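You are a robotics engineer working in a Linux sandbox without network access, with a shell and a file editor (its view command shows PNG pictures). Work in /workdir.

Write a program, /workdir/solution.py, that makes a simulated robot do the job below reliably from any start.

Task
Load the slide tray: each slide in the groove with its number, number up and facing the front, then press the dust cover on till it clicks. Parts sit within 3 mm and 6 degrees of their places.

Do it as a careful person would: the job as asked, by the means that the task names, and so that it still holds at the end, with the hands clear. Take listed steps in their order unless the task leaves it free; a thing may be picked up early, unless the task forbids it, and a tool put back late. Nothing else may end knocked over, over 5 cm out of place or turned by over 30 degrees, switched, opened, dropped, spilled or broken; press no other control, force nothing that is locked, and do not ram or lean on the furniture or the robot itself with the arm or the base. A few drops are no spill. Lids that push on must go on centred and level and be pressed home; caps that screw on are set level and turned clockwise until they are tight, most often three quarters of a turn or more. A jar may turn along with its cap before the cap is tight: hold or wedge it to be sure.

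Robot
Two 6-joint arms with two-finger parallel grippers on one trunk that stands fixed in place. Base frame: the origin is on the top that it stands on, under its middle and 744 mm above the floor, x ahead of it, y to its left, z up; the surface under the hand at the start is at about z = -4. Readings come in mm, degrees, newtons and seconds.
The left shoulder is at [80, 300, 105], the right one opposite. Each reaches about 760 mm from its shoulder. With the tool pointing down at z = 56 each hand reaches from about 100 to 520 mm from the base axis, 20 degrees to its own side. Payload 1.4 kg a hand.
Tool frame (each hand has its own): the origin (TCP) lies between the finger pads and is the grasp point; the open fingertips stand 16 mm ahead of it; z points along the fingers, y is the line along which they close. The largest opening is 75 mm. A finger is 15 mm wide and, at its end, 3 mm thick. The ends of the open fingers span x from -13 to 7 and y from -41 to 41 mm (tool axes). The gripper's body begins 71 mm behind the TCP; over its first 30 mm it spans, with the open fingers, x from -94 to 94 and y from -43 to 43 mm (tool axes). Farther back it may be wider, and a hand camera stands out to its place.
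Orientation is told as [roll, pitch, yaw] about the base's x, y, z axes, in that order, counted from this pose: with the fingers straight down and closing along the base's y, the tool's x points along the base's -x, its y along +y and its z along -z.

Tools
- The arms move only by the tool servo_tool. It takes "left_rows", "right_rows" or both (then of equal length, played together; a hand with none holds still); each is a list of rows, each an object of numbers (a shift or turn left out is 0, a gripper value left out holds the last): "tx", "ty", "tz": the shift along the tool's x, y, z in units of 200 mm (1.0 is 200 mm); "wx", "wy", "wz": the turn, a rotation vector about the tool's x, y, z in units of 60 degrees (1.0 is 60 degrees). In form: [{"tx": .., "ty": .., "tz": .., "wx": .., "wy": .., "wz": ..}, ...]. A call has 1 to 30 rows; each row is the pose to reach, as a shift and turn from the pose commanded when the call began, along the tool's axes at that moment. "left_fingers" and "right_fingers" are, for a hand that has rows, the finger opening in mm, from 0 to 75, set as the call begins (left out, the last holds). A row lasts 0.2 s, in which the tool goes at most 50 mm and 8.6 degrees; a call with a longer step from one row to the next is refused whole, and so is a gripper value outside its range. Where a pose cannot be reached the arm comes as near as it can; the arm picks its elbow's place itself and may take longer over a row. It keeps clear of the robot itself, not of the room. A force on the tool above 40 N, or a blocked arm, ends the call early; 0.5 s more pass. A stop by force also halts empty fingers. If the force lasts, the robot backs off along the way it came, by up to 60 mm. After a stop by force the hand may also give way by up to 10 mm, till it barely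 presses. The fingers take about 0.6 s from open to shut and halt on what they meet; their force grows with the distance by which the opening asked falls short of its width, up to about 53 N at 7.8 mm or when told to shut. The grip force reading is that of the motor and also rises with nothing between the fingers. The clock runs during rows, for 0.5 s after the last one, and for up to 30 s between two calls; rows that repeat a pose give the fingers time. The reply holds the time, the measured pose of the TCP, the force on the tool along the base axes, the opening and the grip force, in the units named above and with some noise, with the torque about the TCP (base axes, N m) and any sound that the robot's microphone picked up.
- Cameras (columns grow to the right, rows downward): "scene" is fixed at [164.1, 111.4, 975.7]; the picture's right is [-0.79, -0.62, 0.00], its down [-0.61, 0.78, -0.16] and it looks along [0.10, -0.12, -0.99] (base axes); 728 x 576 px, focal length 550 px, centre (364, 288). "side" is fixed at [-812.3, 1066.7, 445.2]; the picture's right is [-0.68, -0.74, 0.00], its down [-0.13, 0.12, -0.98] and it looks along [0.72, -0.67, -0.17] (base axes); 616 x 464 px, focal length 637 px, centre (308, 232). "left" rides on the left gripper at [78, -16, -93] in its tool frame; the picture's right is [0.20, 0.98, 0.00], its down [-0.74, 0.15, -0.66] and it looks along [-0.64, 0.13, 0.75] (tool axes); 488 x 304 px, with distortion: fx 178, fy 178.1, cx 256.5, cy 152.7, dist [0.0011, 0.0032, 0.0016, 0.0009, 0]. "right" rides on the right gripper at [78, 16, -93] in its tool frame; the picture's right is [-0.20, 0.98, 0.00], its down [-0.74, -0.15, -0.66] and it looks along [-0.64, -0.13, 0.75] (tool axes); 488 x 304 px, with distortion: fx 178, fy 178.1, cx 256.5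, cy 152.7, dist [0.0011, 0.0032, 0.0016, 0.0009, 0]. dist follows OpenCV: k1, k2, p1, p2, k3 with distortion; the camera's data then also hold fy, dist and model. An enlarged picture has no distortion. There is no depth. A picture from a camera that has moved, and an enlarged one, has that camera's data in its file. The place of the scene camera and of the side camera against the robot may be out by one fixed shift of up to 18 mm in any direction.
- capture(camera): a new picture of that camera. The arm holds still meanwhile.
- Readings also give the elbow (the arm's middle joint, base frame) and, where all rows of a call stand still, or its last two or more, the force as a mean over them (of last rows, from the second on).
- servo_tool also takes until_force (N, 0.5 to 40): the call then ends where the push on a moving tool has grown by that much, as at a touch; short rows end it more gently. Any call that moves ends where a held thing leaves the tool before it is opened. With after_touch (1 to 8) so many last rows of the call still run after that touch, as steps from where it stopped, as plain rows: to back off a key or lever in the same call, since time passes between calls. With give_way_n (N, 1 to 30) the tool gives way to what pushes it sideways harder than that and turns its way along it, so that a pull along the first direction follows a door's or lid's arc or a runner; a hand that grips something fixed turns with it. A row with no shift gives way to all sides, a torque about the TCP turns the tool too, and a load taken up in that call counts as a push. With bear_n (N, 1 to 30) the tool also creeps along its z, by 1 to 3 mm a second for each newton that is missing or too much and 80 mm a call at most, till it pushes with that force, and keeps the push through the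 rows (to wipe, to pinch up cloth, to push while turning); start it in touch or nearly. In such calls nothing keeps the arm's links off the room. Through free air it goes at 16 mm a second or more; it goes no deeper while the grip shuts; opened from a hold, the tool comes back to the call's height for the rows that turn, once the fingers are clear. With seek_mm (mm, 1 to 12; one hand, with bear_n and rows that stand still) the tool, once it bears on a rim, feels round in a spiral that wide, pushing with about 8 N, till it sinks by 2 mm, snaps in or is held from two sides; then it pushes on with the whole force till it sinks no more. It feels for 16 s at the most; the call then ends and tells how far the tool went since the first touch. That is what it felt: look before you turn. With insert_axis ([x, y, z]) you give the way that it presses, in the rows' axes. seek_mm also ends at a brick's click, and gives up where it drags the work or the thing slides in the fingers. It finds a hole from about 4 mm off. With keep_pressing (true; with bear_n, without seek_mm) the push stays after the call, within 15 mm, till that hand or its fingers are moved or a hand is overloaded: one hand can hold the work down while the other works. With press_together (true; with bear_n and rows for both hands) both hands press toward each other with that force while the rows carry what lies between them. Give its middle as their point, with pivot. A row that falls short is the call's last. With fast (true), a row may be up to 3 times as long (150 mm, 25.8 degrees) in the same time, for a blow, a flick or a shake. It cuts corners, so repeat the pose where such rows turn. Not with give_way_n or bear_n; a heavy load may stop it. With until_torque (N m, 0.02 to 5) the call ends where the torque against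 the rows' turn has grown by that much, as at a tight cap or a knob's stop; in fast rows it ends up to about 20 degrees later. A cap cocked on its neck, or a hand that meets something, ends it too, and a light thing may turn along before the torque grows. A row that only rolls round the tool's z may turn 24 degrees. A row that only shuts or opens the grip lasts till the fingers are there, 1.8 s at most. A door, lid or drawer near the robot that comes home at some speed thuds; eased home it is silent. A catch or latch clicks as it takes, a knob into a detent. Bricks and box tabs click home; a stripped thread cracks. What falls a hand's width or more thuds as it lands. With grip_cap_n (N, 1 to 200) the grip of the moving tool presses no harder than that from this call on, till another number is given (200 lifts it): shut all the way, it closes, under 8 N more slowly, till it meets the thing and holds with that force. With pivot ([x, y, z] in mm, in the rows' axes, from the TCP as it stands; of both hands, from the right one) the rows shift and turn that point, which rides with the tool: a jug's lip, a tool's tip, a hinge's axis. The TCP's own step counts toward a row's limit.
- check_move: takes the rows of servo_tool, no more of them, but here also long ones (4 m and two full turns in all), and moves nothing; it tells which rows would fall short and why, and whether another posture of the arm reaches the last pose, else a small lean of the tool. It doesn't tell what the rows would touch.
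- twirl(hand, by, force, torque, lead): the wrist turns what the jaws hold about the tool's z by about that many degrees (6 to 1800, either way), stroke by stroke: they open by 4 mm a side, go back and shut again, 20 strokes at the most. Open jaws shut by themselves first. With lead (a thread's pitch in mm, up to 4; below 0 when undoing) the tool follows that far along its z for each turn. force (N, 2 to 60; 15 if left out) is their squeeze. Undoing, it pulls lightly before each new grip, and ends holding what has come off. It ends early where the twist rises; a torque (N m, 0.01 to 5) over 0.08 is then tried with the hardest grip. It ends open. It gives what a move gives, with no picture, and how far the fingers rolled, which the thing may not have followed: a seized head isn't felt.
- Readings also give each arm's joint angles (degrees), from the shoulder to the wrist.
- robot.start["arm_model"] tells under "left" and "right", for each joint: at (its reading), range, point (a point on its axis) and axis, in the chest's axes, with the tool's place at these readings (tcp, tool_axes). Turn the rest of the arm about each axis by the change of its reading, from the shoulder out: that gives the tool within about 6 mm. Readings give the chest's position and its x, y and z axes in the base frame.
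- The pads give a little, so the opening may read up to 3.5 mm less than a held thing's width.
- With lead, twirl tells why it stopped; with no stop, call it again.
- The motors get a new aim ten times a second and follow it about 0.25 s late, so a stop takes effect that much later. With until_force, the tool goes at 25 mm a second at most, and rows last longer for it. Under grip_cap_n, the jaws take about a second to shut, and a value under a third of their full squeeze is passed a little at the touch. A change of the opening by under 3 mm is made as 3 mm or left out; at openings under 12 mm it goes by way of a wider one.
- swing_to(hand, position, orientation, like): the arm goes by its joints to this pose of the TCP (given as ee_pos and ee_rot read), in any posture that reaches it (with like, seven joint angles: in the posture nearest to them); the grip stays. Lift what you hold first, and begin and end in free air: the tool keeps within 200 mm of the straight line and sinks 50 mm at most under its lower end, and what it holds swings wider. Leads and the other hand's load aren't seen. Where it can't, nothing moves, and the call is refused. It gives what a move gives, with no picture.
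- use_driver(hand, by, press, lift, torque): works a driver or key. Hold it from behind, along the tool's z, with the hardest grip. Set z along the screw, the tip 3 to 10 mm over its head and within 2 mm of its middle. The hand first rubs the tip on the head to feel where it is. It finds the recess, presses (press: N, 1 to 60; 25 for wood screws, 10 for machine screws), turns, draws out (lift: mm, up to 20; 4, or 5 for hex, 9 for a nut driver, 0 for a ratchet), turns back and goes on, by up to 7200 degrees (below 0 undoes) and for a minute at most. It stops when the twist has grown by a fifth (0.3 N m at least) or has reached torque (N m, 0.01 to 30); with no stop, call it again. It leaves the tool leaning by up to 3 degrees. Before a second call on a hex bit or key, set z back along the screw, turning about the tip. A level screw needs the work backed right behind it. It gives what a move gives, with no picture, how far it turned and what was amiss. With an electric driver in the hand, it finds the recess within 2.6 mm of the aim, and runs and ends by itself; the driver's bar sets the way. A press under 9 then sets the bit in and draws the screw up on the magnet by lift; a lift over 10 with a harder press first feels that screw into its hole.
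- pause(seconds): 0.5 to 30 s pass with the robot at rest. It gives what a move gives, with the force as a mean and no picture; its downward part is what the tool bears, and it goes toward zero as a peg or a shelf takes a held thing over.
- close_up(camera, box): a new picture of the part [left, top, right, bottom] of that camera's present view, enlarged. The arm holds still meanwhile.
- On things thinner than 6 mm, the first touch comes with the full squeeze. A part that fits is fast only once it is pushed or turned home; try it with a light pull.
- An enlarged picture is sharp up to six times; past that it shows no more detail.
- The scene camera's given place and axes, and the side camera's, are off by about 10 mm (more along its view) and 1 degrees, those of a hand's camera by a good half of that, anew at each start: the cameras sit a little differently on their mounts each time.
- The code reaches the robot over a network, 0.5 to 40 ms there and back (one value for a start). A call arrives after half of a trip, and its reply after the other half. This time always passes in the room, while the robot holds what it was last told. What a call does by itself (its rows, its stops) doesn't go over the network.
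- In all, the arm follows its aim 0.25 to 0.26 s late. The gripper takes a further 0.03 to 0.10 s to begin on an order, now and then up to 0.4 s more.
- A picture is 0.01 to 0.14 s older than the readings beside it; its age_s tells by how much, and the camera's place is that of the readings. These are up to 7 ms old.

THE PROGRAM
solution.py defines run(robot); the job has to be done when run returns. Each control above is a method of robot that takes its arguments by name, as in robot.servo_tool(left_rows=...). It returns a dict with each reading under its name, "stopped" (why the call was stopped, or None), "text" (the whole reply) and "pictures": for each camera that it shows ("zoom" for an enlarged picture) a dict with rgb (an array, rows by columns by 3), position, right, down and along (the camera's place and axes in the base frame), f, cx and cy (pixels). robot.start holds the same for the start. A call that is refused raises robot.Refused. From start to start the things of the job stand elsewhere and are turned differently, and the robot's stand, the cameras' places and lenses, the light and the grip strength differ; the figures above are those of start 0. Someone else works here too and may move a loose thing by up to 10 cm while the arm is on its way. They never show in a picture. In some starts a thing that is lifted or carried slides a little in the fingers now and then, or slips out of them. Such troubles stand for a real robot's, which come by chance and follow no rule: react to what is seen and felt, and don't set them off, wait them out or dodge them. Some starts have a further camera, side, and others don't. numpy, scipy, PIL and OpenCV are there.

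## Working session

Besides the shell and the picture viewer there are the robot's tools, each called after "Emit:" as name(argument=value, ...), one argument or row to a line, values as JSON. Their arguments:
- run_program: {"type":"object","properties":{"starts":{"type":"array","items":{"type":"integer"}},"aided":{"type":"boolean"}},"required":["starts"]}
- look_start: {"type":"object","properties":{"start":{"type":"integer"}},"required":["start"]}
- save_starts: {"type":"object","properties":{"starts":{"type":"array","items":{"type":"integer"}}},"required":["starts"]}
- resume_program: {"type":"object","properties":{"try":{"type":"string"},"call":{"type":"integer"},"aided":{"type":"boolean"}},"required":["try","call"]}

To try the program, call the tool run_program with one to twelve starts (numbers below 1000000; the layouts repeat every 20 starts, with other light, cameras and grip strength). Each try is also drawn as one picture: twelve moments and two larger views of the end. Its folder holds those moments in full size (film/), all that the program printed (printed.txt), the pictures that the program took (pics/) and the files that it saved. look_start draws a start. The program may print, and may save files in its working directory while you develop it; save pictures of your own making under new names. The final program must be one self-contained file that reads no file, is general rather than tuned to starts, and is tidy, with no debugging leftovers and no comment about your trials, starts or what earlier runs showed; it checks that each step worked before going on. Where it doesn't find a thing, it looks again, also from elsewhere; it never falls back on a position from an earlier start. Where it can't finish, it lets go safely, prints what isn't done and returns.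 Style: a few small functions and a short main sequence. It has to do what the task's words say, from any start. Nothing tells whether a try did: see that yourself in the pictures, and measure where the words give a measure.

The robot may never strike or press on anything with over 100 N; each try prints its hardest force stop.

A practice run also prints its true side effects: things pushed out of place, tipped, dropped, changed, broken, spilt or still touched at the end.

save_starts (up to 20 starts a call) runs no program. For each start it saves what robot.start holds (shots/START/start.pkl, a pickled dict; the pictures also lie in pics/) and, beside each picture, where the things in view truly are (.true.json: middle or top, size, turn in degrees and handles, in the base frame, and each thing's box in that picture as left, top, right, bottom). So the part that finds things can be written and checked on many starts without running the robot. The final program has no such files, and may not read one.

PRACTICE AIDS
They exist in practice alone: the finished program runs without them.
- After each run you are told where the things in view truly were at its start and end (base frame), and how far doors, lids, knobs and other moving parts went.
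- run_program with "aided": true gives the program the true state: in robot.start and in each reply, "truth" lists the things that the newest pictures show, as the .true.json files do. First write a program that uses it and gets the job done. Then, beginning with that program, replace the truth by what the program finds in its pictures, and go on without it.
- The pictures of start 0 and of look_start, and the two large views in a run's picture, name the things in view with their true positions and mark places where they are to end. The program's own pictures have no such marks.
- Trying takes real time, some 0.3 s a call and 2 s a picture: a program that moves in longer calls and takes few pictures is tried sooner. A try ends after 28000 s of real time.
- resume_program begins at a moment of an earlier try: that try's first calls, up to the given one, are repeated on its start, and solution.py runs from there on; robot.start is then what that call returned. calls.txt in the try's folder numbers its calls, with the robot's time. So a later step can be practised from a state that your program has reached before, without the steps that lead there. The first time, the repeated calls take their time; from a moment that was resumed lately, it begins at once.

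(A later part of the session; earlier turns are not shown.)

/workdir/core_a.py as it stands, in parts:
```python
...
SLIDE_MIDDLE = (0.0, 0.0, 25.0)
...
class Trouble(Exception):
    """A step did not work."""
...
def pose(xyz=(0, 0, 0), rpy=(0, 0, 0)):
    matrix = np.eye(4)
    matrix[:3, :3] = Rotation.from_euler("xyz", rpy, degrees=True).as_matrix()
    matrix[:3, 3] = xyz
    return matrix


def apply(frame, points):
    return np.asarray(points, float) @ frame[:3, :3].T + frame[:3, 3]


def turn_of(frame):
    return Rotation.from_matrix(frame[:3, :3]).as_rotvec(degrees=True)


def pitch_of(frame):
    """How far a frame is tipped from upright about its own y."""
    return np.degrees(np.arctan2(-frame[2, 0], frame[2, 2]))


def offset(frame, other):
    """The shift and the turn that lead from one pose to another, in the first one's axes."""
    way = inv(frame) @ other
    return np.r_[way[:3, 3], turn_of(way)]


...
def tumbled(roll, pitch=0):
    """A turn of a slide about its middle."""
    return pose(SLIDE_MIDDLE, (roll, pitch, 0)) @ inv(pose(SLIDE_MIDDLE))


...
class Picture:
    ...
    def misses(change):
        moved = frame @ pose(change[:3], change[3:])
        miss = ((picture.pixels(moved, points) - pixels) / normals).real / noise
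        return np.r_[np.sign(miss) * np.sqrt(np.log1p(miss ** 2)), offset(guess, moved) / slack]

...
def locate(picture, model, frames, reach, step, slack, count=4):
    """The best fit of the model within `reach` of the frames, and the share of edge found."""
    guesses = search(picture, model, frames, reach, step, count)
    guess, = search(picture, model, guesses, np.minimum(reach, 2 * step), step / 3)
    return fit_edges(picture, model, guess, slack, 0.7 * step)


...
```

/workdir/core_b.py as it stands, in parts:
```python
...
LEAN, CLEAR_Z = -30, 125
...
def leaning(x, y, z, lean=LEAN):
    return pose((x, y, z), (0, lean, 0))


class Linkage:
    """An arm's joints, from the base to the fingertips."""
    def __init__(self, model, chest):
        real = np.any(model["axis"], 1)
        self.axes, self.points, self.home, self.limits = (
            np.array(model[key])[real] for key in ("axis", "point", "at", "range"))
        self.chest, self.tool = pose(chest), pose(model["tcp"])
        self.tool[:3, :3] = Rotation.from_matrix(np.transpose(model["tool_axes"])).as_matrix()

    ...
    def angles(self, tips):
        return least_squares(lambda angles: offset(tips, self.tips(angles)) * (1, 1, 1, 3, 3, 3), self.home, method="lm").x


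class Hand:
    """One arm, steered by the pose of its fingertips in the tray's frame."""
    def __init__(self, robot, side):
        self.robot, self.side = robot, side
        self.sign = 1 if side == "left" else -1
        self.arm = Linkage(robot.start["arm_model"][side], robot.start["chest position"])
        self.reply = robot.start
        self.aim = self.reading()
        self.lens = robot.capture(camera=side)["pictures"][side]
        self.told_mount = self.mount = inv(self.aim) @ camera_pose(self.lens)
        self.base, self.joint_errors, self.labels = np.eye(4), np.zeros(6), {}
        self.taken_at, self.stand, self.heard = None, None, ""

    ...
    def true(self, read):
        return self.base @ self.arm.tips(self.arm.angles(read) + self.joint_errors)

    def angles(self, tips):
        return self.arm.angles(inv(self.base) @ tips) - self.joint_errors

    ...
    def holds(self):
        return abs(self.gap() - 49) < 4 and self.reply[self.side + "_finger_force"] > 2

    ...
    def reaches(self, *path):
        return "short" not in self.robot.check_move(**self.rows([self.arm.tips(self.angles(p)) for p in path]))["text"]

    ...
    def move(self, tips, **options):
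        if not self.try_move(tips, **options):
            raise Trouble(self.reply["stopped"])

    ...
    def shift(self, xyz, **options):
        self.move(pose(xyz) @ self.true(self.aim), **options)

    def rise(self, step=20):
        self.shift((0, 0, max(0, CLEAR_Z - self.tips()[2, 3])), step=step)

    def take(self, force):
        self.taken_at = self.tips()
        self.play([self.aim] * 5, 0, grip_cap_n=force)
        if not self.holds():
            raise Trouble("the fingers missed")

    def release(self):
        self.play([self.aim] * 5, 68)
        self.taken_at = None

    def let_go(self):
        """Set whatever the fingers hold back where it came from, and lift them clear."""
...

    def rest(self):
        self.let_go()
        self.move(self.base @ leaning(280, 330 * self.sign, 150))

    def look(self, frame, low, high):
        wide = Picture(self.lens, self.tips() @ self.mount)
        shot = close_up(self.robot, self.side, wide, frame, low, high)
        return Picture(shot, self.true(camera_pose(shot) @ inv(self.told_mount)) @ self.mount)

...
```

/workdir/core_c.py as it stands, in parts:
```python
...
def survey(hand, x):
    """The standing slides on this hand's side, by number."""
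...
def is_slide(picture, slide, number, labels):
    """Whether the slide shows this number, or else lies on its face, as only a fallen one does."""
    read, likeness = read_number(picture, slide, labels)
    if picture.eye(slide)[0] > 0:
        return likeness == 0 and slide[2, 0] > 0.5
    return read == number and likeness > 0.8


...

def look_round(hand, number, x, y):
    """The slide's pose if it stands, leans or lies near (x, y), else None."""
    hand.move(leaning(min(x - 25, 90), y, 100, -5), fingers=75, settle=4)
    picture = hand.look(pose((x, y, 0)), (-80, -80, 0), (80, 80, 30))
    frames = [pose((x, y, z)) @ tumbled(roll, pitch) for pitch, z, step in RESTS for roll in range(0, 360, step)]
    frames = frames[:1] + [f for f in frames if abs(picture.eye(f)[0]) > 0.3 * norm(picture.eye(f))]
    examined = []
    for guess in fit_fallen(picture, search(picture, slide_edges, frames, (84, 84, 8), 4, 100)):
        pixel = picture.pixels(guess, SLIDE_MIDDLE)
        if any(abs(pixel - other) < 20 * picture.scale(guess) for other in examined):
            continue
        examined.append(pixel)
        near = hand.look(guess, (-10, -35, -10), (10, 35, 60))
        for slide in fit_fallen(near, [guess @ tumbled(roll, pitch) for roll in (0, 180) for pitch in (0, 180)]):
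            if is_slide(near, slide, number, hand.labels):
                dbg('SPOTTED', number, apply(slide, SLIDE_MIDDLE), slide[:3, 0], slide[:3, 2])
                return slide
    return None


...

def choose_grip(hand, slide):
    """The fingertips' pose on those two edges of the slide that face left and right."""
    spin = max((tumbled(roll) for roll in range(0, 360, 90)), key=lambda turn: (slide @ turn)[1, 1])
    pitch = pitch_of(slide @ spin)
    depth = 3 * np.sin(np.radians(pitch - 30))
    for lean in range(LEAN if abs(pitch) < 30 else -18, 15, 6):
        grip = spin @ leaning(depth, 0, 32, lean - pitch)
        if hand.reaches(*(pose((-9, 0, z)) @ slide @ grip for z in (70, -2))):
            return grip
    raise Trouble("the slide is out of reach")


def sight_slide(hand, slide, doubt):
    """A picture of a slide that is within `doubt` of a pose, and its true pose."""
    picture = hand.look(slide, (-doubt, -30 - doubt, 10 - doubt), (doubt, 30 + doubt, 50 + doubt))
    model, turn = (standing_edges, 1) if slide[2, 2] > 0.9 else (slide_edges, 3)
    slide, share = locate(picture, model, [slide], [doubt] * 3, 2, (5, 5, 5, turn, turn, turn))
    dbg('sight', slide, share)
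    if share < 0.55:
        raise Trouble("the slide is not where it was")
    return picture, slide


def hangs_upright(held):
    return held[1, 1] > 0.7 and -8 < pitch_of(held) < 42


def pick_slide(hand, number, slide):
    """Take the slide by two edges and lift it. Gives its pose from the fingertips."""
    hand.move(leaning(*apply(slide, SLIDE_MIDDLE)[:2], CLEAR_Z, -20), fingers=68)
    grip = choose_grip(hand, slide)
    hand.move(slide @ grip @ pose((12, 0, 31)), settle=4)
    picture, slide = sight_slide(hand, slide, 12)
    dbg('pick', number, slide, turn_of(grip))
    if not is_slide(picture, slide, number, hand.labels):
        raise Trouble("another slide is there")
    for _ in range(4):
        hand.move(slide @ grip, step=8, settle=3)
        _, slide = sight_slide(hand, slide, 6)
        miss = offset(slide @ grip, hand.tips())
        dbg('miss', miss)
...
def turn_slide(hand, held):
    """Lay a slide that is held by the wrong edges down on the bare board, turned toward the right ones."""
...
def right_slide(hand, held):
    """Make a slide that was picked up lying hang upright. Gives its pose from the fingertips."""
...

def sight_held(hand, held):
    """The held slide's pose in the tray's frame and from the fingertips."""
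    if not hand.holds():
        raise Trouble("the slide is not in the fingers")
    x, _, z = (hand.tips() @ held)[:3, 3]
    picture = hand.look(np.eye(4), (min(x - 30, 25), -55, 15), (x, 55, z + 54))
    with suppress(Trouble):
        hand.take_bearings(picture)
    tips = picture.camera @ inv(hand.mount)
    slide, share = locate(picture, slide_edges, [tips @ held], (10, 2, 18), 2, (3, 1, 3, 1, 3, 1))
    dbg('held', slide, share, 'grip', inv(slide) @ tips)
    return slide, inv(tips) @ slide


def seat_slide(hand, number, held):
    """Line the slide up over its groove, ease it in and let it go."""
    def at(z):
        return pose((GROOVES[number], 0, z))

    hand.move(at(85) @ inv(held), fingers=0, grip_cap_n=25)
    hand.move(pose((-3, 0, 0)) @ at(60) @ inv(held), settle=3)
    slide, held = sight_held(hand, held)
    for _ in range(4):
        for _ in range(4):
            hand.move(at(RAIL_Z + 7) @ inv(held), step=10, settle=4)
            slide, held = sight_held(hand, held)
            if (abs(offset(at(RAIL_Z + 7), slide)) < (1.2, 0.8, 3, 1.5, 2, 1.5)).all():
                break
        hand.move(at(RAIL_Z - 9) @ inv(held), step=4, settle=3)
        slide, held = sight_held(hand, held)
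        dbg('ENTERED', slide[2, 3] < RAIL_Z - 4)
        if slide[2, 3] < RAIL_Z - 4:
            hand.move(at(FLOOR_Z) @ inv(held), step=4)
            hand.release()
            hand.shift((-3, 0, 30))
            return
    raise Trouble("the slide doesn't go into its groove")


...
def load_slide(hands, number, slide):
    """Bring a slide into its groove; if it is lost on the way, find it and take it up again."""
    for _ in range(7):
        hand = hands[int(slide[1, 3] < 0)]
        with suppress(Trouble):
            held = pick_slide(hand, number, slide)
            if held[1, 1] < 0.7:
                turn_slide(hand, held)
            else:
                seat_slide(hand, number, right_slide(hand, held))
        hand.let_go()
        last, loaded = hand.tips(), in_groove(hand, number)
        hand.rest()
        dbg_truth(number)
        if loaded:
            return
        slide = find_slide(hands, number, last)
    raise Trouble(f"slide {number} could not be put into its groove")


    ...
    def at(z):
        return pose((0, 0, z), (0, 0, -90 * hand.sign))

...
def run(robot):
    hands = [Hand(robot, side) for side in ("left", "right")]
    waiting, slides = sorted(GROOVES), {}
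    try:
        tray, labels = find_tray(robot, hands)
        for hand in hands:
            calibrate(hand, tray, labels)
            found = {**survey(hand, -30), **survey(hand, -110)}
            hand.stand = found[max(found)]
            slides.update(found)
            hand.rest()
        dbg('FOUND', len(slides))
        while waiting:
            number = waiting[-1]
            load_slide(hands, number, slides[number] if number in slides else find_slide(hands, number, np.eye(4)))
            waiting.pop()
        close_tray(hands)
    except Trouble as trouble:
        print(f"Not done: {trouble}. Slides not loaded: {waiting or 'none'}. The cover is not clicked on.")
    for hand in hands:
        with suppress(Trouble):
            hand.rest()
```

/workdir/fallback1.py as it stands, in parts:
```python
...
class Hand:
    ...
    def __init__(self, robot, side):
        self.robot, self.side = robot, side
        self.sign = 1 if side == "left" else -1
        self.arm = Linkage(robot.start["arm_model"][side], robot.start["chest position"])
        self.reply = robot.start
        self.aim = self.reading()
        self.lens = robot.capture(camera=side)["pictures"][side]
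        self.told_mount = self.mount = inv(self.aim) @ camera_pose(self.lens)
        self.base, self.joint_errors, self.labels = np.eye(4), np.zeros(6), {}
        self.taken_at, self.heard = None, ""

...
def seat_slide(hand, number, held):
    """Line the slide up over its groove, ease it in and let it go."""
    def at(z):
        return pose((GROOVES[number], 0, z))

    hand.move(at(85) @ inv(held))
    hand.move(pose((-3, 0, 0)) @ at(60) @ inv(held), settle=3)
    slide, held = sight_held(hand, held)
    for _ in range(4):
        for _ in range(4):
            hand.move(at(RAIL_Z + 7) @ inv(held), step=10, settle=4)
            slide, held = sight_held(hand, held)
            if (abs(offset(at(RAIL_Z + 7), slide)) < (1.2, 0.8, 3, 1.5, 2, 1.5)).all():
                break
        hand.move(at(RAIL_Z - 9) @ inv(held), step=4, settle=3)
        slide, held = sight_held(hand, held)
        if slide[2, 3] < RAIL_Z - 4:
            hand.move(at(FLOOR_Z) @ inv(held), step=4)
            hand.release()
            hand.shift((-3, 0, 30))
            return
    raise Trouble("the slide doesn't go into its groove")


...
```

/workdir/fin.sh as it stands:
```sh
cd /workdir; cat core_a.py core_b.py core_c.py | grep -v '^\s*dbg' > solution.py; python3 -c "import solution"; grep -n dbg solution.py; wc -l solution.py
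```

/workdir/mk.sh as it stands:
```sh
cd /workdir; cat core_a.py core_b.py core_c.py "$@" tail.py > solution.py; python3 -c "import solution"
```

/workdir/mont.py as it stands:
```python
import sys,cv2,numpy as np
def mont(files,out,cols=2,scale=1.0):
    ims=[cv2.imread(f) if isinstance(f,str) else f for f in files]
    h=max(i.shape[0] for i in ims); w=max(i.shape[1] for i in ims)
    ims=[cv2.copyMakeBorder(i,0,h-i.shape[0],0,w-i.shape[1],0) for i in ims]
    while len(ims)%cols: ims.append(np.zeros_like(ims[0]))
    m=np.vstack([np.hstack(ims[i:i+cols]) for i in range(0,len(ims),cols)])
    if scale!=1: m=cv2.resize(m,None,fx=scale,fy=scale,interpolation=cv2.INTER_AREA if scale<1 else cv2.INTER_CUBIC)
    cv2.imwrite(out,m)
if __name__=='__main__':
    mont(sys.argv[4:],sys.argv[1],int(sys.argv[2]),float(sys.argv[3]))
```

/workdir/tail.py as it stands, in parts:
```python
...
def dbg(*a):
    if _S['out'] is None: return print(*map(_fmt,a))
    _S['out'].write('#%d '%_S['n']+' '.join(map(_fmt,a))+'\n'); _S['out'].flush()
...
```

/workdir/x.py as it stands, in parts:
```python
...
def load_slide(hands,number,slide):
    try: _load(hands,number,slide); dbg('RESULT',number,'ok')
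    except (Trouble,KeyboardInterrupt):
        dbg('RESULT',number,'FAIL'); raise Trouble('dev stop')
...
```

```bash
cd /workdir && cat x.py tail.py rs.py st.py show.py; ls runs | tail -30
```

```text
# dev: release some slides once during the lift
_pick,_load,_done=pick_slide,load_slide,{}
def pick_slide(hand,number,slide):
    if 'rng' not in _done:
        _done['rng']=np.random.default_rng(int(abs(hand.base[0,3])*100)); _done['drop']=set(_done['rng'].choice(np.arange(1,12),4,replace=False).tolist())
    rng=_done['rng']; _done[number]=_done.get(number,0)+1
    if _done[number]>5: raise KeyboardInterrupt
    held=_pick(hand,number,slide)
    if number in _done['drop']:
        _done['drop'].discard(number)
        hand.move(slide @ pose((*rng.uniform(-5, 5, 2), rng.uniform(40, 70))) @ inv(held))
        hand.shift((rng.uniform(-6, 6), 0, 30), fingers=54, step=15)
        raise Trouble('DEV DROP %d'%number)
    return held
def load_slide(hands,number,slide):
    try: _load(hands,number,slide); dbg('RESULT',number,'ok')
    except (Trouble,KeyboardInterrupt):
        dbg('RESULT',number,'FAIL'); raise Trouble('dev stop')
def close_tray(hands): pass


# ======== development only
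import pickle as _pk
_NAMES='red yellow blue white green orange purple grey pink teal brown'.split()
_S=dict(log=[],n=0,truth={},out=None)
def _fmt(a):
    if isinstance(a,np.ndarray):
        if a.shape==(4,4): a=np.r_[a[:3,3],turn_of(a)]
        return '['+' '.join('%.1f'%v for v in a.ravel())+']'
    if isinstance(a,(float,np.floating)): return '%.2f'%a
    return str(a)
def dbg(*a):
    if _S['out'] is None: return print(*map(_fmt,a))
    _S['out'].write('#%d '%_S['n']+' '.join(map(_fmt,a))+'\n'); _S['out'].flush()
def dbg_truth(n):
    T=_S['truth']; name=_NAMES[n-1]+' slide' if n else 'dust cover'
    if name in T:
        t=T['slide tray']; B=pose([*t['centre'][:2],t['foot_top_z'][0]],[0,0,t['yaw']+90]); s=T[name]
        dbg('TRUTH',n,apply(inv(B),s['centre']),s['yaw']-t['yaw'],s['tilt'])
class _Spy:
    def __init__(s,r): s.r=r; s.start=r.start; s.Refused=r.Refused; s.note(r.start)
    def note(s,r):
        t=r.get('truth') or []
        new={x['name']:x for x in (t['things'] if isinstance(t,dict) else t)}
        _S['truth'].update(new)
    def __getattr__(s,name):
        def call(**k):
            r=getattr(s.r,name)(**k); _S['n']+=1; s.note(r)
            for p in r.get('pictures',{}).values():
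                p['n']=_S['n']; _S['np']=_S.get('np',0)+1; _S['log'].append(dict(n=_S['n'],k=_S['np'],shot={a:b for a,b in p.items() if a!='rgb'},truth=dict(_S['truth'])))
            for h in('left','right'):
                if h+'_rows' in k and name!='check_move':
                    ex={a:b for a,b in r.items() if a not in s.start and 'allow a turn' not in a and 'mean force' not in a and a!='truth'}
                    dbg('    mv',h[0],r['time'],r[h+'_ee_pos'],r[h+'_ee_rot'],'F',r[h+'_wrist_force'],'g',r[h+'_finger_gap'],r[h+'_finger_force'])
                    if r['stopped'] or ex: dbg('NOTE',r['stopped'],ex)
            return r
        return call
_fit=fit_edges
def fit_edges(picture,model,guess,slack,*a,**k):
    F,q=_fit(picture,model,guess,slack,*a,**k)
    _S['log'].append(dict(n=picture.shot.get('n',0),camera=picture.camera,guess=guess,slack=slack,F=F,q=q,name=model.__name__,edges=model(picture.eye(F))))
    return F,q
_run=run
def run(robot):
    _S['out']=open('dbg.txt','w')
    robot.start.setdefault('arm_model',_ARM)
    try: _run(_Spy(robot))
    finally: _pk.dump(_S['log'],open('fits.pkl','wb'))

_P=Picture.__init__
def _init(s,shot,camera):
    _P(s,shot,camera); _S['log'].append(dict(n=shot.get('n',0),cam0=camera))
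Picture.__init__=_init
_ARM={'left': {'at': [0.41, 25.21, 0.0, 75.72, 79.95, 89.86, 0.43], 'range': [[-148.0, 173.0], [-88.0, 118.0], [0.0, 0.0], [2.0, 175.0], [-88.0, 88.0], [2.0, 178.0], [-118.0, 118.0]], 'point': [[60.0, 300.0, -40.9], [80.0, 299.8, 0.0], [80.0, 299.8, 0.0], [192.4, 299.0, 238.9], [444.4, 297.2, 251.4], [482.7, 296.9, 176.8], [442.7, 297.1, 142.1]], 'axis': [[0.0, 0.0, -1.0], [0.0072, 1.0, 0.0], [0.0, 0.0, 0.0], [0.0072, 1.0, 0.0], [0.0072, 1.0, 0.0], [0.9999, -0.0072, -0.0154], [0.0154, 0.0024, 0.9999]], 'slides': [False, False, False, False, False, False, False], 'tcp': [396.7, 296.8, 11.8], 'tool_axes': [[-0.9999, -0.0002, 0.0154], [-0.0003, 1.0, -0.0024], [-0.0154, -0.0024, -0.9999]]}, 'right': {'at': [0.4, 25.85, 0.0, 73.76, 81.79, 89.7, 0.37], 'range': [[-148.0, 173.0], [-88.0, 118.0], [0.0, 0.0], [2.0, 175.0], [-88.0, 88.0], [2.0, 178.0], [-118.0, 118.0]], 'point': [[60.0, -300.0, -40.9], [80.0, -299.8, 0.0], [80.0, -299.8, 0.0], [195.1, -299.0, 237.6], [446.7, -297.3, 255.8], [484.4, -297.0, 180.9], [444.0, -297.1, 146.6]], 'axis': [[0.0, 0.0, 1.0], [-0.007, 1.0, 0.0], [0.0, 0.0, 0.0], [-0.007, 1.0, 0.0], [-0.007, 1.0, 0.0], [-0.9997, -0.007, 0.0246], [-0.0246, 0.0051, -0.9997]], 'slides': [False, False, False, False, False, False, False], 'tcp': [396.8, -296.5, 16.7], 'tool_axes': [[-0.9997, -0.0006, 0.0246], [-0.0005, 1.0, 0.0051], [-0.0246, 0.0051, -0.9997]]}}

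def _tinit(s,*a):
    Exception.__init__(s,*a)
    if "numbers don't" not in str(a): dbg('TROUBLE',*a)
Trouble.__init__=_tinit

_INK=[]
def dbg_ink(s): _INK.append(s)

def dbg_look(hand):
    hand.look(hand.tips(),(-50,-45,-50),(50,45,30)); dbg('LOOK',hand.tips())
import re,sys,glob,numpy as np
for f in sorted(glob.glob('runs/'+sys.argv[1]+'/dbg.txt')):
    print('==',f.split('/')[1]); out=[]; T=None
    for l in open(f):
        n=l.split()[0]; v=[np.array(x.split(),float) for x in re.findall(r'\[([-\d. ]+)\]',l)]
        if 'TRUTH' in l: T=v[0]; out.append('T(%d,%d,%d)y%dt%d'%(*T,*map(float,l.split()[-2:])))
        elif 'SPOTTED' in l:
            if T is None or np.linalg.norm(v[0]-T)>12: out.append(n+' FALSE%s'%v[0].astype(int))
        elif 'RIGHTING' in l: out.append('R%d/%s'%(float(l.split()[2]),l.split()[-1]))
        elif 'RIGHTED' in l: out.append(n+'->%d(%d,%d)q%s'%(-v[0][4],v[0][0],v[0][2],l.split()[-1]))
        elif 'TROUBLE' in l and 'DEV' not in l: out.append(n+' '+('LEFT' if 'left the tool' in l else l.strip()[-22:]))
        elif 'out of reach' in l: out.append('short')
        elif 'RESULT' in l:
            if len(out)>1: print(*l.split()[2:],*out)
            out=[]
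    if len(out)>1: print(*out)
import re,sys,glob,numpy as np
for f in sorted(glob.glob('runs/'+sys.argv[1]+'/dbg.txt')):
    cur=None; out=[]; g0=32
    for l in open(f):
        m=re.match(r'#\d+ pick (\d+) .* \[\S+ (\S+) \S+\]$',l)
        if m:
            cur=int(m[1]); g0=32
            if m[2]!='-30.0': out.append(f'lean{cur}={m[2]}')
        if ' cover ' in l: cur=0; g0=46
        m=re.search(r'(#\d+) (held \[.*?\] (\S+) grip|lifted (\S+) \[.*?\]) \[(.*?)\]',l)
        if m:
            g=float(m[5].split()[2])
            if abs(g-g0)>3.5: out.append(f'{m[1]} slip{cur} [{m[5]}]')
            g0=g
        if 'TROUBLE' in l: out.append('\n   '+re.sub('; the commanded.*one','',l.strip())[:170])
        if 'FOUND' in l and 'FOUND 11' not in l: out.append(l.strip())
        if 'heard' in l: out.append(l.split()[0]+re.search(r"'heard': ('.*?')",l)[1])
        if 'out of reach' in l: out.append(l.split()[0]+' short'+str(re.findall(r'short by (\S+) mm and (\S+)',l)[-1:]))
        if 'IN? False' in l: out.append('coverretry')
        m=re.search(r'TRUTH (\d+) \[(.*?)\](.*)',l)
        if m and m[1]!='0' and abs(np.array(m[2].split(),float)-(16*(int(m[1])-6),0,30)).max()>4: out.append(l.strip())
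    print(f.split('/')[1],*out)
from dv import *
from core_a import *
# show.py cols scale run:n,n,n ...   (n with trailing r: raw)
ims=[];k=float(sys.argv[2])
for a in sys.argv[3:]:
    d,ns=a.split(':'); R=Run(d)
    for n in (ns.split(',') if ns else map(str,R.ns())):
        raw=n.endswith('r'); n=int(n.rstrip('r')); f=[] if raw else sorted(R.fits(n),key=lambda l:-l['q'])[:1]
        im=draw(Picture(R.shot(n),R.cam(n) if f else np.eye(4)),[((lambda e,l=l:l['edges']),l['F']) for l in f],k,f'{d}:{n}')
        ims.append(cv2.resize(im,None,fx=488*k/im.shape[1],fy=488*k/im.shape[1],interpolation=cv2.INTER_AREA))
mont(ims,'v/a.png',int(sys.argv[1]))
016_start19
016_start22
016_start26
016_start28
016_start32
017_start0
017_start12
017_start7
018_start40
018_start41
018_start42
018_start43
018_start44
018_start45
018_start46
018_start47
018_start48
018_start49
018_start50
018_start51
019_start47
019_start52
020_start0
020_start7
021_start0
021_start1
021_start12
021_start3
021_start7
021_start8
```

```bash
cd /workdir && python3 rs.py '021*' | cut -c1-170 | head -150
```

```text
== 021_start0
7 FAIL T(44,-150,9)y0t109 R126/-45 #200 LEFT T(-13,-211,1)y1t90 R107/-45 #233 LEFT T(-13,-210,1)y1t90 R108/-45 #266 LEFT T(-15,-208,1)y6t90 R107/-45 #299 LEFT T(-19,-211,
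== 021_start1
9 ok T(26,-214,39)y0t0 T(47,0,30)y0t0
8 ok T(108,125,30)y1t15 short short T(32,1,30)y1t0
7 FAIL T(-17,-150,2)y0t90 #261 de is not where it was T(-17,-150,2)y0t90 #275 de is not where it was T(-17,-150,2)y0t90 #289 de is not where it was T(-17,-150,2)y0t90 #30
== 021_start12
10 ok T(37,289,39)y0t0 T(64,0,30)y0t0
7 FAIL T(-15,-131,2)y0t90 #217 another slide is there T(-15,-131,2)y0t90 #237 another slide is there T(-15,-131,2)y0t90 #257 de is not where it was T(-15,-131,2)y0t90 #27
== 021_start3
11 FAIL T(-83,-209,9)y0t107 R-94/5 #114->82(14,18)q0.40 #114  did not swing upright T(-82,-209,9)y0t107 R-89/5 #160->-17(7,13)q0.56 #160  did not swing upright T(-86,-209
== 021_start7
8 FAIL T(81,126,9)y-1t107 short #172 another slide is there T(81,126,9)y-1t107 #194 another slide is there T(81,126,9)y-1t107 #208 another slide is there T(81,126,9)y-1t1
== 021_start8
9 FAIL T(20,-218,33)y0t66 T(-106,-83,2)y-21t90 R108/-45 #186 LEFT T(-17,-209,2)y-1t90 R108/-45 #218 LEFT T(-20,-209,2)y-1t90 R107/-45 #251 LEFT T(-21,-209,2)y0t90
```

```bash
cd /workdir && ls runs/021_start1 runs/021_start1/film | head -40; ls v | head -50; cat dv.py | head -60; cat ik.py | head -30
```

```text
runs/021_start1:
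calls.txt
dbg.txt
film
film.png
fits.pkl
pics
printed.txt
solution.py

runs/021_start1/film:
00_0s.png
01_22s.png
02_48s.png
03_77s.png
04_106s.png
05_135s.png
06_177s.png
07_226s.png
08_285s.png
09_358s.png
10_452s.png
11_556s.png
T.pkl
Ts.pkl
a.png
b.png
ims.pkl
m0.png
m1.png
import pickle,json,time,sys,os,glob,numpy as np,cv2
from mont import mont
np.set_printoptions(suppress=True,precision=1,linewidth=200)
def six(T):
    from scipy.spatial.transform import Rotation
    return np.r_[T[:3,3],Rotation.from_matrix(T[:3,:3]).as_euler('xyz',degrees=True)]
def draw(pic,items,k=2,label=''):
    im=cv2.resize(np.ascontiguousarray(pic.shot['rgb'][...,::-1]),None,fx=k,fy=k,interpolation=cv2.INTER_CUBIC)
    for model,F in items:
        e=model(pic.eye(F)); P,U,N=pic.trace(F,e,7)
        for u in U: cv2.circle(im,(int(((u.real+.5)*k-.5)*16),int(((u.imag+.5)*k-.5)*16)),16,(255,0,255),-1,cv2.LINE_AA,4)
    cv2.putText(im,str(label),(2,14),0,.5,(0,0,255))
    return im
def truth(s):
    T={}
    for f in glob.glob(f'shots/{s}/pics/*.true.json'): T.update({t['name']:t for t in json.load(open(f))['things']})
    return T

class Run:
    def __init__(s,d):
        s.d=d=sorted(glob.glob('runs/'+d))[-1]; s.log=pickle.load(open(d+'/fits.pkl','rb'))
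        n=sum('shot' in l for l in s.log)
        s.files=sorted(glob.glob(d+'/pics/*.png'),key=lambda f:int(os.path.basename(f).split('_')[0]))[-n:]
    def shot(s,n):
        l=[l for l in s.log if l['n']==n and 'shot' in l][0]
        return dict(l['shot'],rgb=cv2.imread(s.files[l['k']-1])[...,::-1].copy())
    def fits(s,n): return [l for l in s.log if l['n']==n and 'F' in l]
    def cam(s,n):
        f=s.fits(n)
        return f[-1]['camera'] if f else [l for l in s.log if l['n']==n and 'cam0' in l][0]['cam0']
    def ns(s): return [l['n'] for l in s.log if 'shot' in l]
    def truth(s,n): return [l for l in s.log if l['n']==n and 'shot' in l][0]['truth']
from lib0 import *
import json
from scipy.optimize import least_squares
d=pickle.load(open('shots/0/start.pkl','rb'))
def fk(h,q):
    m=d['arm_model'][h]; T=np.eye(4)
    for a,p,q0,qq in zip(m['axis'],m['point'],m['at'],np.insert(q,2,0)):
        J=np.eye(4); J[:3,:3]=cv2.Rodrigues(np.array(a)*np.radians(qq-q0))[0]; J[:3,3]=p-J[:3,:3]@p; T=T@J
    E=np.eye(4);E[:3,:3]=np.array(m['tool_axes']).T;E[:3,3]=m['tcp']; T=T@E; T[2,3]+=104.9
    return T@D4@pose([0,0,-16])
def ik(h,T):
    rg=np.delete(np.array(d['arm_model'][h]['range']),2,0)
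    def f(q):
        e=inv(T)@fk(h,q); return np.r_[e[:3,3],cv2.Rodrigues(e[:3,:3])[0].ravel()*200]
    r=least_squares(f,[10,25,75,60,90,0],max_nfev=40)
    return r.x,(np.minimum(r.x-rg[:,0],rg[:,1]-r.x).min() if r.cost<1 else -99)
def tray(s):
    t={t['name']:t for t in json.load(open(f'shots/{s}/pics/000_scene.true.json'))['things']}['slide tray']
    return pose([*t['centre'][:2],t['foot_top_z'][0]],[0,0,t['yaw']+90])
if __name__=='__main__':
  for lean in (-25,-32):
    for n,h,p,w in [('g11','right',(80,0,110),0),('g10','left',(64,0,110),0),('red','left',(110,210,110),0),('grey','left',(110,130,110),0),('green','right',(-55,-290,34),0),('greenup','right',(-55,-290,110),0),('cover','right',(100,-210,120),0),('coverplace','right',(0,0,120),90),('surveyR','right',(-50,-210,160),0),('surveyL','left',(-0,210,160),0),('g1','left',(-80,0,36),0),('sight','right',(-20,0,110),0)]:
        print(lean,n,[int(ik(h,tray(s)@pose(p,[0,lean,w]))[1]) for s in (0,1,5,6,8,12,13,18,19)])
```

```bash
cd /workdir && python3 show.py 3 1 '021_start1:261r' '021_start12:217r' '021_start7:172r'
```

```text
(no output)
```

View /workdir/v/a.png

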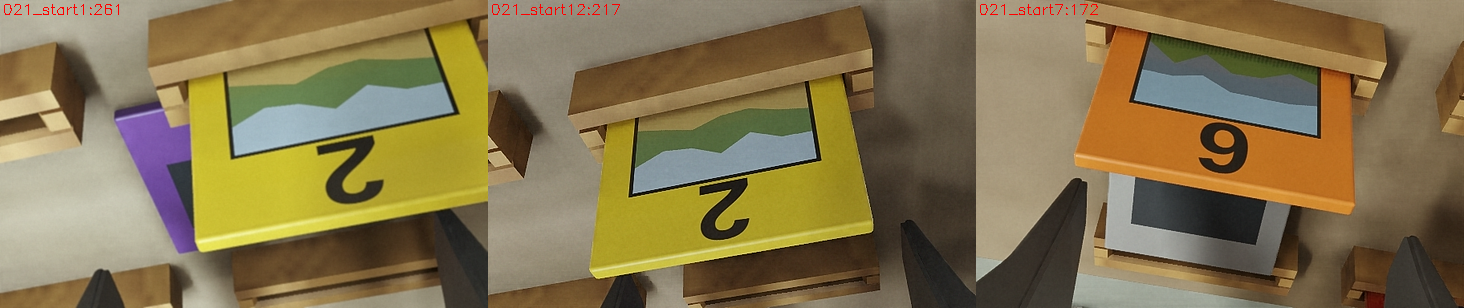

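```bash
cd /workdir && python3 -c "
import cv2,numpy as np
a=cv2.imread('shots/0/pics/000_side.png'); b=cv2.imread('shots/0/pics/000_scene.png'); print(a.shape,b.shape)
c=cv2.imread('runs/021_start1/film/03_77s.png'); print(c.shape)
cv2.imwrite('v/b.png',cv2.resize(a[150:330,150:450],None,fx=4,fy=4,interpolation=cv2.INTER_CUBIC))
"
cat > t7.py <<'E'
import pickle,numpy as np
exec(open('core_a.py').read()+open('core_b.py').read())
np.set_printoptions(suppress=True,precision=0,linewidth=200)
d=pickle.load(open('shots/0/start.pkl','rb'))
A={h:Linkage(d['arm_model'][h],d['chest position']) for h in('left','right')}
print(A['left'].limits.T)
for x,z,tilt in((260,150,0),(260,200,0),(300,170,0),(300,220,0),(340,200,0),(380,200,0),(260,150,20),(300,170,20),(240,140,35)):
  for s in (1,-1):
    M=pose((x,0,z),(0,tilt,0))@pose(rpy=(90*s,0,0))
    print(x,z,tilt,s,*[A[h].angles(M@leaning(0,0,0,-90-sg*52*s)) for h,sg in(('left',1),('right',-1))])
import json
for s in range(20):
    t={t['name']:t for t in json.load(open(f'shots/{s}/pics/000_scene.true.json'))['things']}['slide tray']; print(np.array(t['centre']),round(t['yaw']+90),end=';')
E
python3 t7.py
```

```text
(464, 616, 3) (576, 728, 3)
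(400, 640, 3)
[[-148.  -88.    2.  -88.    2. -118.]
 [ 173.  118.  175.   88.  178.  118.]]
260 150 0 1 [ 74.  -6. 170. -73. 112. -90.] [ 46. -10. 172. -72.  84.  90.]
260 150 0 -1 [ 46. -10. 172. -72.  84.  90.] [ 74.  -6. 170. -73. 112. -90.]
260 200 0 1 [ 74. -24. 163. -49. 112. -90.] [ 46. -29. 165. -46.  84.  90.]
260 200 0 -1 [ 46. -29. 165. -46.  84.  90.] [ 74. -24. 163. -49. 112. -90.]
300 170 0 1 [ 64. -10. 165. -64. 102. -90.] [ 38. -10. 164. -64.  76.  90.]
300 170 0 -1 [ 38. -10. 164. -64.  76.  90.] [ 64. -10. 165. -64. 102. -90.]
300 220 0 1 [  64. -248.  230.  108.  102.  -90.] [ 38. -23. 157. -44.  76.  90.]
300 220 0 -1 [ 38. -23. 157. -44.  76.  90.] [  64. -248.  230.  108.  102.  -90.]
340 200 0 1 [  54. -238.  231.   97.   93.  -90.] [ 32.  -9. 154. -55.  70.  90.]
340 200 0 -1 [ 32.  -9. 154. -55.  70.  90.] [  55. -238.  231.   97.   93.  -90.]
380 200 0 1 [  47. -367.  152.  305.   85.  -90.] [ 28.  -1. 147. -56.  66.  90.]
380 200 0 -1 [ 28.  -1. 147. -56.  66.  90.] [  47. -366.  152.  305.   85.  -90.]
260 150 20 1 [ 72. -26. 160. -31. 108. -70.] [ 45. -25. 166. -39.  81. 104.]
260 150 20 -1 [ 45. -25. 166. -39.  81. 104.] [ 72. -26. 160. -31. 108. -70.]
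300 170 20 1 [ 61. -24. 154. -27.  98. -72.] [ 37. -19. 157. -35.  74. 102.]
300 170 20 -1 [ 37. -20. 157. -35.  74. 102.] [ 61. -24. 154. -27.  98. -72.]
240 140 35 1 [ 72. -30. 153. -11. 104. -56.] [ 47. -31. 163. -22.  81. 115.]
240 140 35 -1 [ 47. -31. 163. -22.  81. 115.] [ 72. -30. 153. -11. 104. -56.]
[324.   8.  19.] 2;[361. -61.  14.] -4;[342. -16.  15.] 0;[346. -29.  14.] -6;[352. -37.  21.] -3;[322.  54.  22.] 6;[385.  33.  23.] -2;[358.  -8.  15.] -2;[375.   6.  18.] 6;[350. -15.  15.] -5;[338.  16.  18.] 3;[317.  31.  19.] -5;[385.  -3.  19.] -5;[309. -98.  18.] -1;[324.   8.  20.] -6;[353. -12.  20.] 1;[354.  47.  15.] 4;[351.  44.  17.] -3;[313. -45.  15.] -7;[376.  43.  19.] -4;
```

View /workdir/v/b.png

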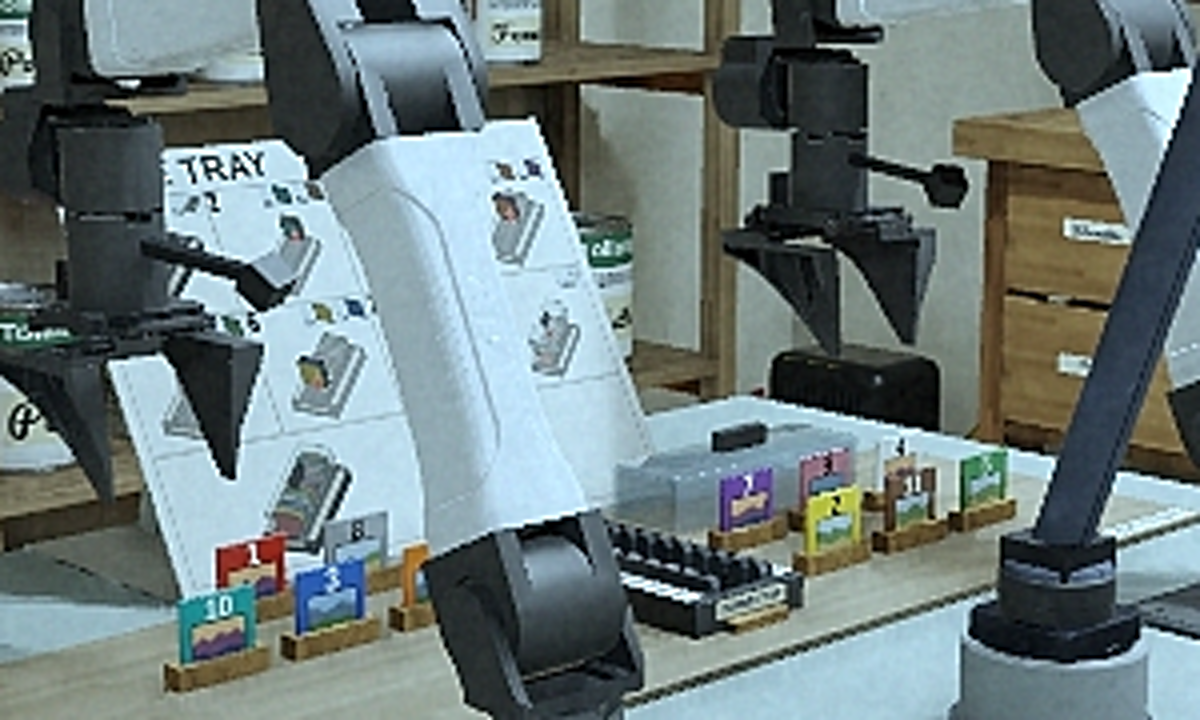

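```bash
cd /workdir && cp core_c.py old/core_c_swing.py && cp core_b.py old/core_b_swing.py && python3 - <<'E'
import re
c=open('core_c.py').read()
a=c.index('def choose_grip'); b=c.index('def sight_held')
c=c[:a]+'''def choose_grip(hand, slide):
    """The fingertips' pose on those two edges of the slide that face left and right."""
    spin = max((tumbled(roll) for roll in range(0, 360, 90)), key=lambda turn: (slide @ turn)[1, 1])
    pitch = pitch_of(slide @ spin)
    depth, height, first = (-1.5, 32, LEAN) if abs(pitch) < 30 else (3.5 * np.sign(pitch), 18, -16)
    for lean in range(first, 15, 6):
        grip = spin @ leaning(depth, 0, height, lean - pitch)
        if hand.reaches(*(pose((-9, 0, z)) @ slide @ grip for z in (70, -2))):
            return grip
    raise Trouble("the slide is out of reach")


def stands(slide):
    return slide[2, 2] > 0.9


def sight_slide(hand, slide, doubt):
    """A picture of a slide that is within `doubt` of a pose, and its true pose."""
    picture = hand.look(slide, (-doubt, -30 - doubt, 10 - doubt), (doubt, 30 + doubt, 50 + doubt))
    model, turn = (standing_edges, 1) if stands(slide) else (slide_edges, 3)
    slide, share = locate(picture, model, [slide], [doubt] * 3, 2, (5, 5, 5, turn, turn, turn))
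    dbg('sight', slide, share)
    if share < 0.55:
        raise Trouble("the slide is not where it was")
    return picture, slide


def take_slide(hand, slide, grip):
    """Close in on the slide under the camera's eye and take it. Gives its pose from the fingertips."""
    for _ in range(4):
        hand.move(slide @ grip, step=8, settle=3)
        with suppress(Trouble):
            _, slide = sight_slide(hand, slide, 6)
        miss = offset(slide @ grip, hand.tips())
        dbg('miss', miss)
        if (abs(miss[:3]) < (1.8, 2.5, 2)).all():
            break
    held = pose((0, miss[1], 0)) @ inv(hand.tips()) @ slide
    hand.take(25)
    return held


def pick_slide(hand, number, slide):
    """Take the slide by two edges and lift it. Gives its pose from the fingertips."""
    x, y, _ = apply(slide, SLIDE_MIDDLE)
    hand.move(leaning(x, y, CLEAR_Z, -20), fingers=68)
    grip = choose_grip(hand, slide)
    hand.move(slide @ grip @ pose((12, 0, 31)) if stands(slide) else overhead(x + 25, y), settle=4)
    picture, slide = sight_slide(hand, slide, 12)
    dbg('pick', number, slide, turn_of(grip))
    if not is_slide(picture, slide, number, hand.labels):
        raise Trouble("another slide is there")
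    held = take_slide(hand, slide, grip)
    hand.shift((0, 0, 20), step=6)
    hand.rise()
    return held


def lay_down(hand, held):
    """Lay a slide that is held awkwardly flat on the bare board, turned so that it can be taken by its sides."""
    side = (leaning(0, 0, 0, -10) @ held)[:2, 1]
    tips = pose((-108, 95 * hand.sign, 0), (0, -10, np.clip(np.degrees(np.arctan2(*side)), -70, 70)))
    lowest = apply(tips @ held, list(itertools.product([0], (-25, 25), (0, 50))))[:, 2].min()
    hand.move(pose((0, 0, 80)) @ tips)
    hand.move(pose((0, 0, 2 - lowest)) @ tips, step=8)
    hand.release()


def hand_over(giver, taker, held):
    """Pass a slide that was picked up lying to the other hand, which takes it from its top."""
    grip, pitch = leaning(-1, 0, 36, -20), pitch_of(held)
    sideways = pose((340, 0, 200), (90 * giver.sign * np.sign(pitch), 15, 0))
    meeting = sideways @ leaning(0, 0, 0, pitch / 2 - 80) @ inv(pose(SLIDE_MIDDLE))
    dbg('RIGHTING', pitch, giver.side[0])
    try:
        giver.move(giver.aside())
        giver.move(giver.base @ meeting @ inv(held), settle=4)
        slide = taker.base @ meeting
        for back, doubt in ((60, 26), (25, 8)):
            taker.move(slide @ grip @ pose((0, 0, back)), settle=4, fingers=68)
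            _, slide = sight_slide(taker, slide, doubt)
            dbg('MEET', offset(taker.base @ meeting, slide))
        held = take_slide(taker, slide, grip)
        taker.taken_at = leaning(-108, 95 * taker.sign, 36, -10)
        giver.release()
        dbg('RIGHTED', inv(held), 1)
        return held
    finally:
        for hand in sorted((giver, taker), key=Hand.holds):
            hand.move(hand.tips() @ pose((0, 0, 60)), step=15)
            hand.move(hand.aside())


'''+c[b:]
c=c.replace('''def look_round(hand, number, x, y):''','''def overhead(x, y):
    return leaning(min(x, 90), y, 100, -5)


def look_round(hand, number, x, y):''').replace("hand.move(leaning(min(x - 25, 90), y, 100, -5), fingers=75, settle=4)","hand.move(overhead(x - 25, y), fingers=75, settle=4)")
c=c.replace('''        hand = hands[int(slide[1, 3] < 0)]
        with suppress(Trouble):
            held = pick_slide(hand, number, slide)
            if held[1, 1] < 0.7:
                turn_slide(hand, held)
            else:
                seat_slide(hand, number, right_slide(hand, held))
''','''        hand, other = hands if slide[1, 3] > 0 else hands[::-1]
        with suppress(Trouble):
            held = pick_slide(hand, number, slide)
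            if held[1, 1] > 0.7 and not -55 < pitch_of(held) < 95:
                held, hand = hand_over(hand, other, held), other
            if held[1, 1] > 0.7 and -8 < pitch_of(held) < 42:
                seat_slide(hand, number, held)
            else:
                lay_down(hand, held)
''')
c=c.replace("hand.move(at(85) @ inv(held), fingers=0, grip_cap_n=25)","hand.move(at(85) @ inv(held))")
c=c.replace('''            found = {**survey(hand, -30), **survey(hand, -110)}
            hand.stand = found[max(found)]
            slides.update(found)
''','''            slides.update({**survey(hand, -30), **survey(hand, -110)})
''')
open('core_c.py','w').write(c)
b=open('core_b.py').read()
b=b.replace('self.taken_at, self.stand, self.heard = None, None, ""','self.taken_at, self.heard = None, ""')
b=b.replace('''        if not self.holds():
            raise Trouble("the fingers missed")''','''        if not self.holds():
            self.release()
            raise Trouble("the fingers missed")''')
b=b.replace('''    def rest(self):
        self.let_go()
        self.move(self.base @ leaning(280, 330 * self.sign, 150))''','''    def aside(self):
        return self.base @ leaning(280, 330 * self.sign, 150)

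    def rest(self):
        self.let_go()
        self.move(self.aside())''')
b=b.replace('''        return least_squares(lambda angles: offset(tips, self.tips(angles)) * (1, 1, 1, 3, 3, 3), self.home, method="lm").x''','''        def misses(angles):
            return offset(tips, self.tips(angles)) * (1, 1, 1, 3, 3, 3)

        return least_squares(misses, (30, 10, 120, 10, 90, 1), method="lm").x''')
b=b.replace('''        self.axes, self.points, self.home, self.limits = (
            np.array(model[key])[real] for key in ("axis", "point", "at", "range"))''','''        self.axes, self.points, self.home = (np.array(model[key])[real] for key in ("axis", "point", "at"))''')
open('core_b.py','w').write(b)
E
cat > t7.py <<'E'
import pickle,numpy as np,time
exec(open('core_a.py').read()+open('core_b.py').read())
np.set_printoptions(suppress=True,precision=0,linewidth=200)
d=pickle.load(open('shots/0/start.pkl','rb'))
A={h:Linkage(d['arm_model'][h],d['chest position']) for h in('left','right')}
lim=np.array([[-148,-88,2,-88,2,-118],[173,118,175,88,178,118]])
rng=np.random.default_rng(0); bad=0;t=time.time();n=0
def chk(h,T,m=25):
    global bad,n
    q=A[h].angles(T); n+=1
    if (q<lim[0]-m).any() or (q>lim[1]+m).any() or norm(offset(T,A[h].tips(q)))>.1: bad+=1; print('BAD',h,T[:3,3],turn_of(T),q)
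    return q
for g,tk,sg in(('left','right',1),('right','left',-1)):
  for pitch in(126,106,-60,-74,-95):
    held=inv(leaning(0,0,18,-pitch)); grip=leaning(-1,0,36,-20)
    M=pose((340,0,200),(90*sg*np.sign(pitch),15,0))@leaning(0,0,0,pitch/2-80)@inv(pose(SLIDE_MIDDLE))
    r=[chk(h,M@T@pose((0,0,b))) for h,T in((g,inv(held)),(tk,grip)) for b in(0,60)]
    if sg>0: print(g,pitch,*r)
    for k in range(10):
        for h,T in((g,inv(held)),(tk,grip)): chk(h,M@T@pose(rng.uniform(-25,25,3)+(0,0,30),rng.uniform(-8,8,3)))
for k in range(200):
    h,sg=[('left',1),('right',-1)][k%2]
    chk(h,pose((rng.uniform(200,480),sg*rng.uniform(-100,380),rng.uniform(0,180)),(0,rng.uniform(-45,0),-sg*rng.uniform(-20,90))))
print(bad,n,(time.time()-t)/n)
for y in(-100,0,50):
  for x in (390,465): print(x,y,A['left'].angles(leaning(x,y,125,-20)),A['left'].angles(leaning(x,y,125,-10)))
E
python3 t7.py
```

```text
left 126 [ 51. -22. 149. -28.  87. -78.] [ 50. -41. 155. -15.  86. -78.] [ 30. -16. 150. -34.  66.  98.] [ 22. -34. 156. -22.  59.  97.]
left 106 [ 59. -19. 146. -25. 104. -77.] [ 63. -37. 152. -13. 109. -76.] [ 37. -22. 151. -28.  83.  99.] [ 35. -42. 157. -13.  81.  99.]
left -60 [ 39. -19. 149. -29.  88.  99.] [ 38. -39. 156. -16.  87.  99.] [ 63. -19. 144. -23. 112. -76.] [ 70. -36. 150. -11. 119. -74.]
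left -74 [ 34. -16. 149. -33.  76.  99.] [ 29. -35. 156. -20.  71.  98.] [ 58. -22. 148. -25. 100. -77.] [ 62. -41. 153. -12. 104. -76.]
left -95 [ 27. -10. 147. -38.  59.  98.] [ 19. -25. 154. -29.  51.  96.] [ 49. -25. 151. -28.  81. -79.] [ 46. -44. 157. -14.  78. -79.]
BAD right [363.  50. 179.] [  4. -15.  31.] [49. 51. 14. 97. 95. 18.]
BAD left [359. -87.  43.] [ 0. -1. 11.] [48. 68. 14. 96. 91. 59.]
BAD right [479.  62. 127.] [ 3. -4. 78.] [ 43.  60.  14.  86.  88. -37.]
BAD left [364. -24. 179.] [ -2. -12. -17.] [ 46.  50.  14. 102.  96.  28.]
BAD left [441. -94.  35.] [ -0.  -1. -43.] [46. 70. 14. 82. 90.  3.]
BAD right [469.  99.  14.] [  1. -14.   4.] [44. 72. 14. 76. 99. 39.]
BAD right [ 450. -120.  138.] [ 1. -4. 23.] [ 25.  56.  14. 105.  90.   1.]
BAD left [349. -51. 155.] [  0. -13.   4.] [ 50.  53.  14. 103. 100.  53.]
BAD right [402.  12. 159.] [ 3. -4. 65.] [ 44.  54.  14. 100.  89. -21.]
BAD left [456. -26.  31.] [ -2.  -7. -29.] [39. 69. 14. 86. 91. 10.]
BAD right [389.  98. 137.] [ 12. -14.  84.] [ 50.  57.  14.  89.  81. -33.]
BAD right [430.  14.  32.] [ 0. -2.  3.] [38. 69. 14. 93. 91. 35.]
BAD left [474. -71. 165.] [  3. -32.  11.] [ 47.  56.  14.  82. 117.  51.]
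13 440 0.00683609734882008
390 -100 [ 52.  59.  14.  90. 106.  50.] [49. 59. 14. 92. 97. 49.]
465 -100 [ 46.  60.  14.  80. 104.  43.] [44. 61. 14. 82. 97. 43.]
390 0 [ 44.  34.  56.  75. 104.  42.] [41. 48. 31. 93. 97. 41.]
465 0 [ 38.  58.  14.  90. 102.  36.] [36. 58. 14. 93. 96. 35.]
390 50 [ 39.  24.  71.  69. 102.  37.] [36. 35. 55. 83. 96. 36.]
465 50 [ 33.  43.  41.  79. 101.  31.] [31. 58. 14. 97. 95. 30.]
```

```bash
cd /workdir && sed -i 's/leaning(-1, 0, 36, -20), pitch_of/leaning(-1, 0, 36, -26), pitch_of/; s#pitch / 2 - 80#pitch / 2 - 77#' core_c.py && sed -i 's/np.arange(1,12),4,replace/np.arange(6,12),4,replace/' x.py && python3 - <<'E'
x=open('/workdir/x.py').read()
x=x.replace("def load_slide(hands,number,slide):\n","def load_slide(hands,number,slide):\n    if number<6: raise Trouble('dev end')\n").replace("_done[number]>5","_done[number]>4")
open('/workdir/x.py','w').write(x)
E
sh mk.sh x.py
```

```text
(no output)
```

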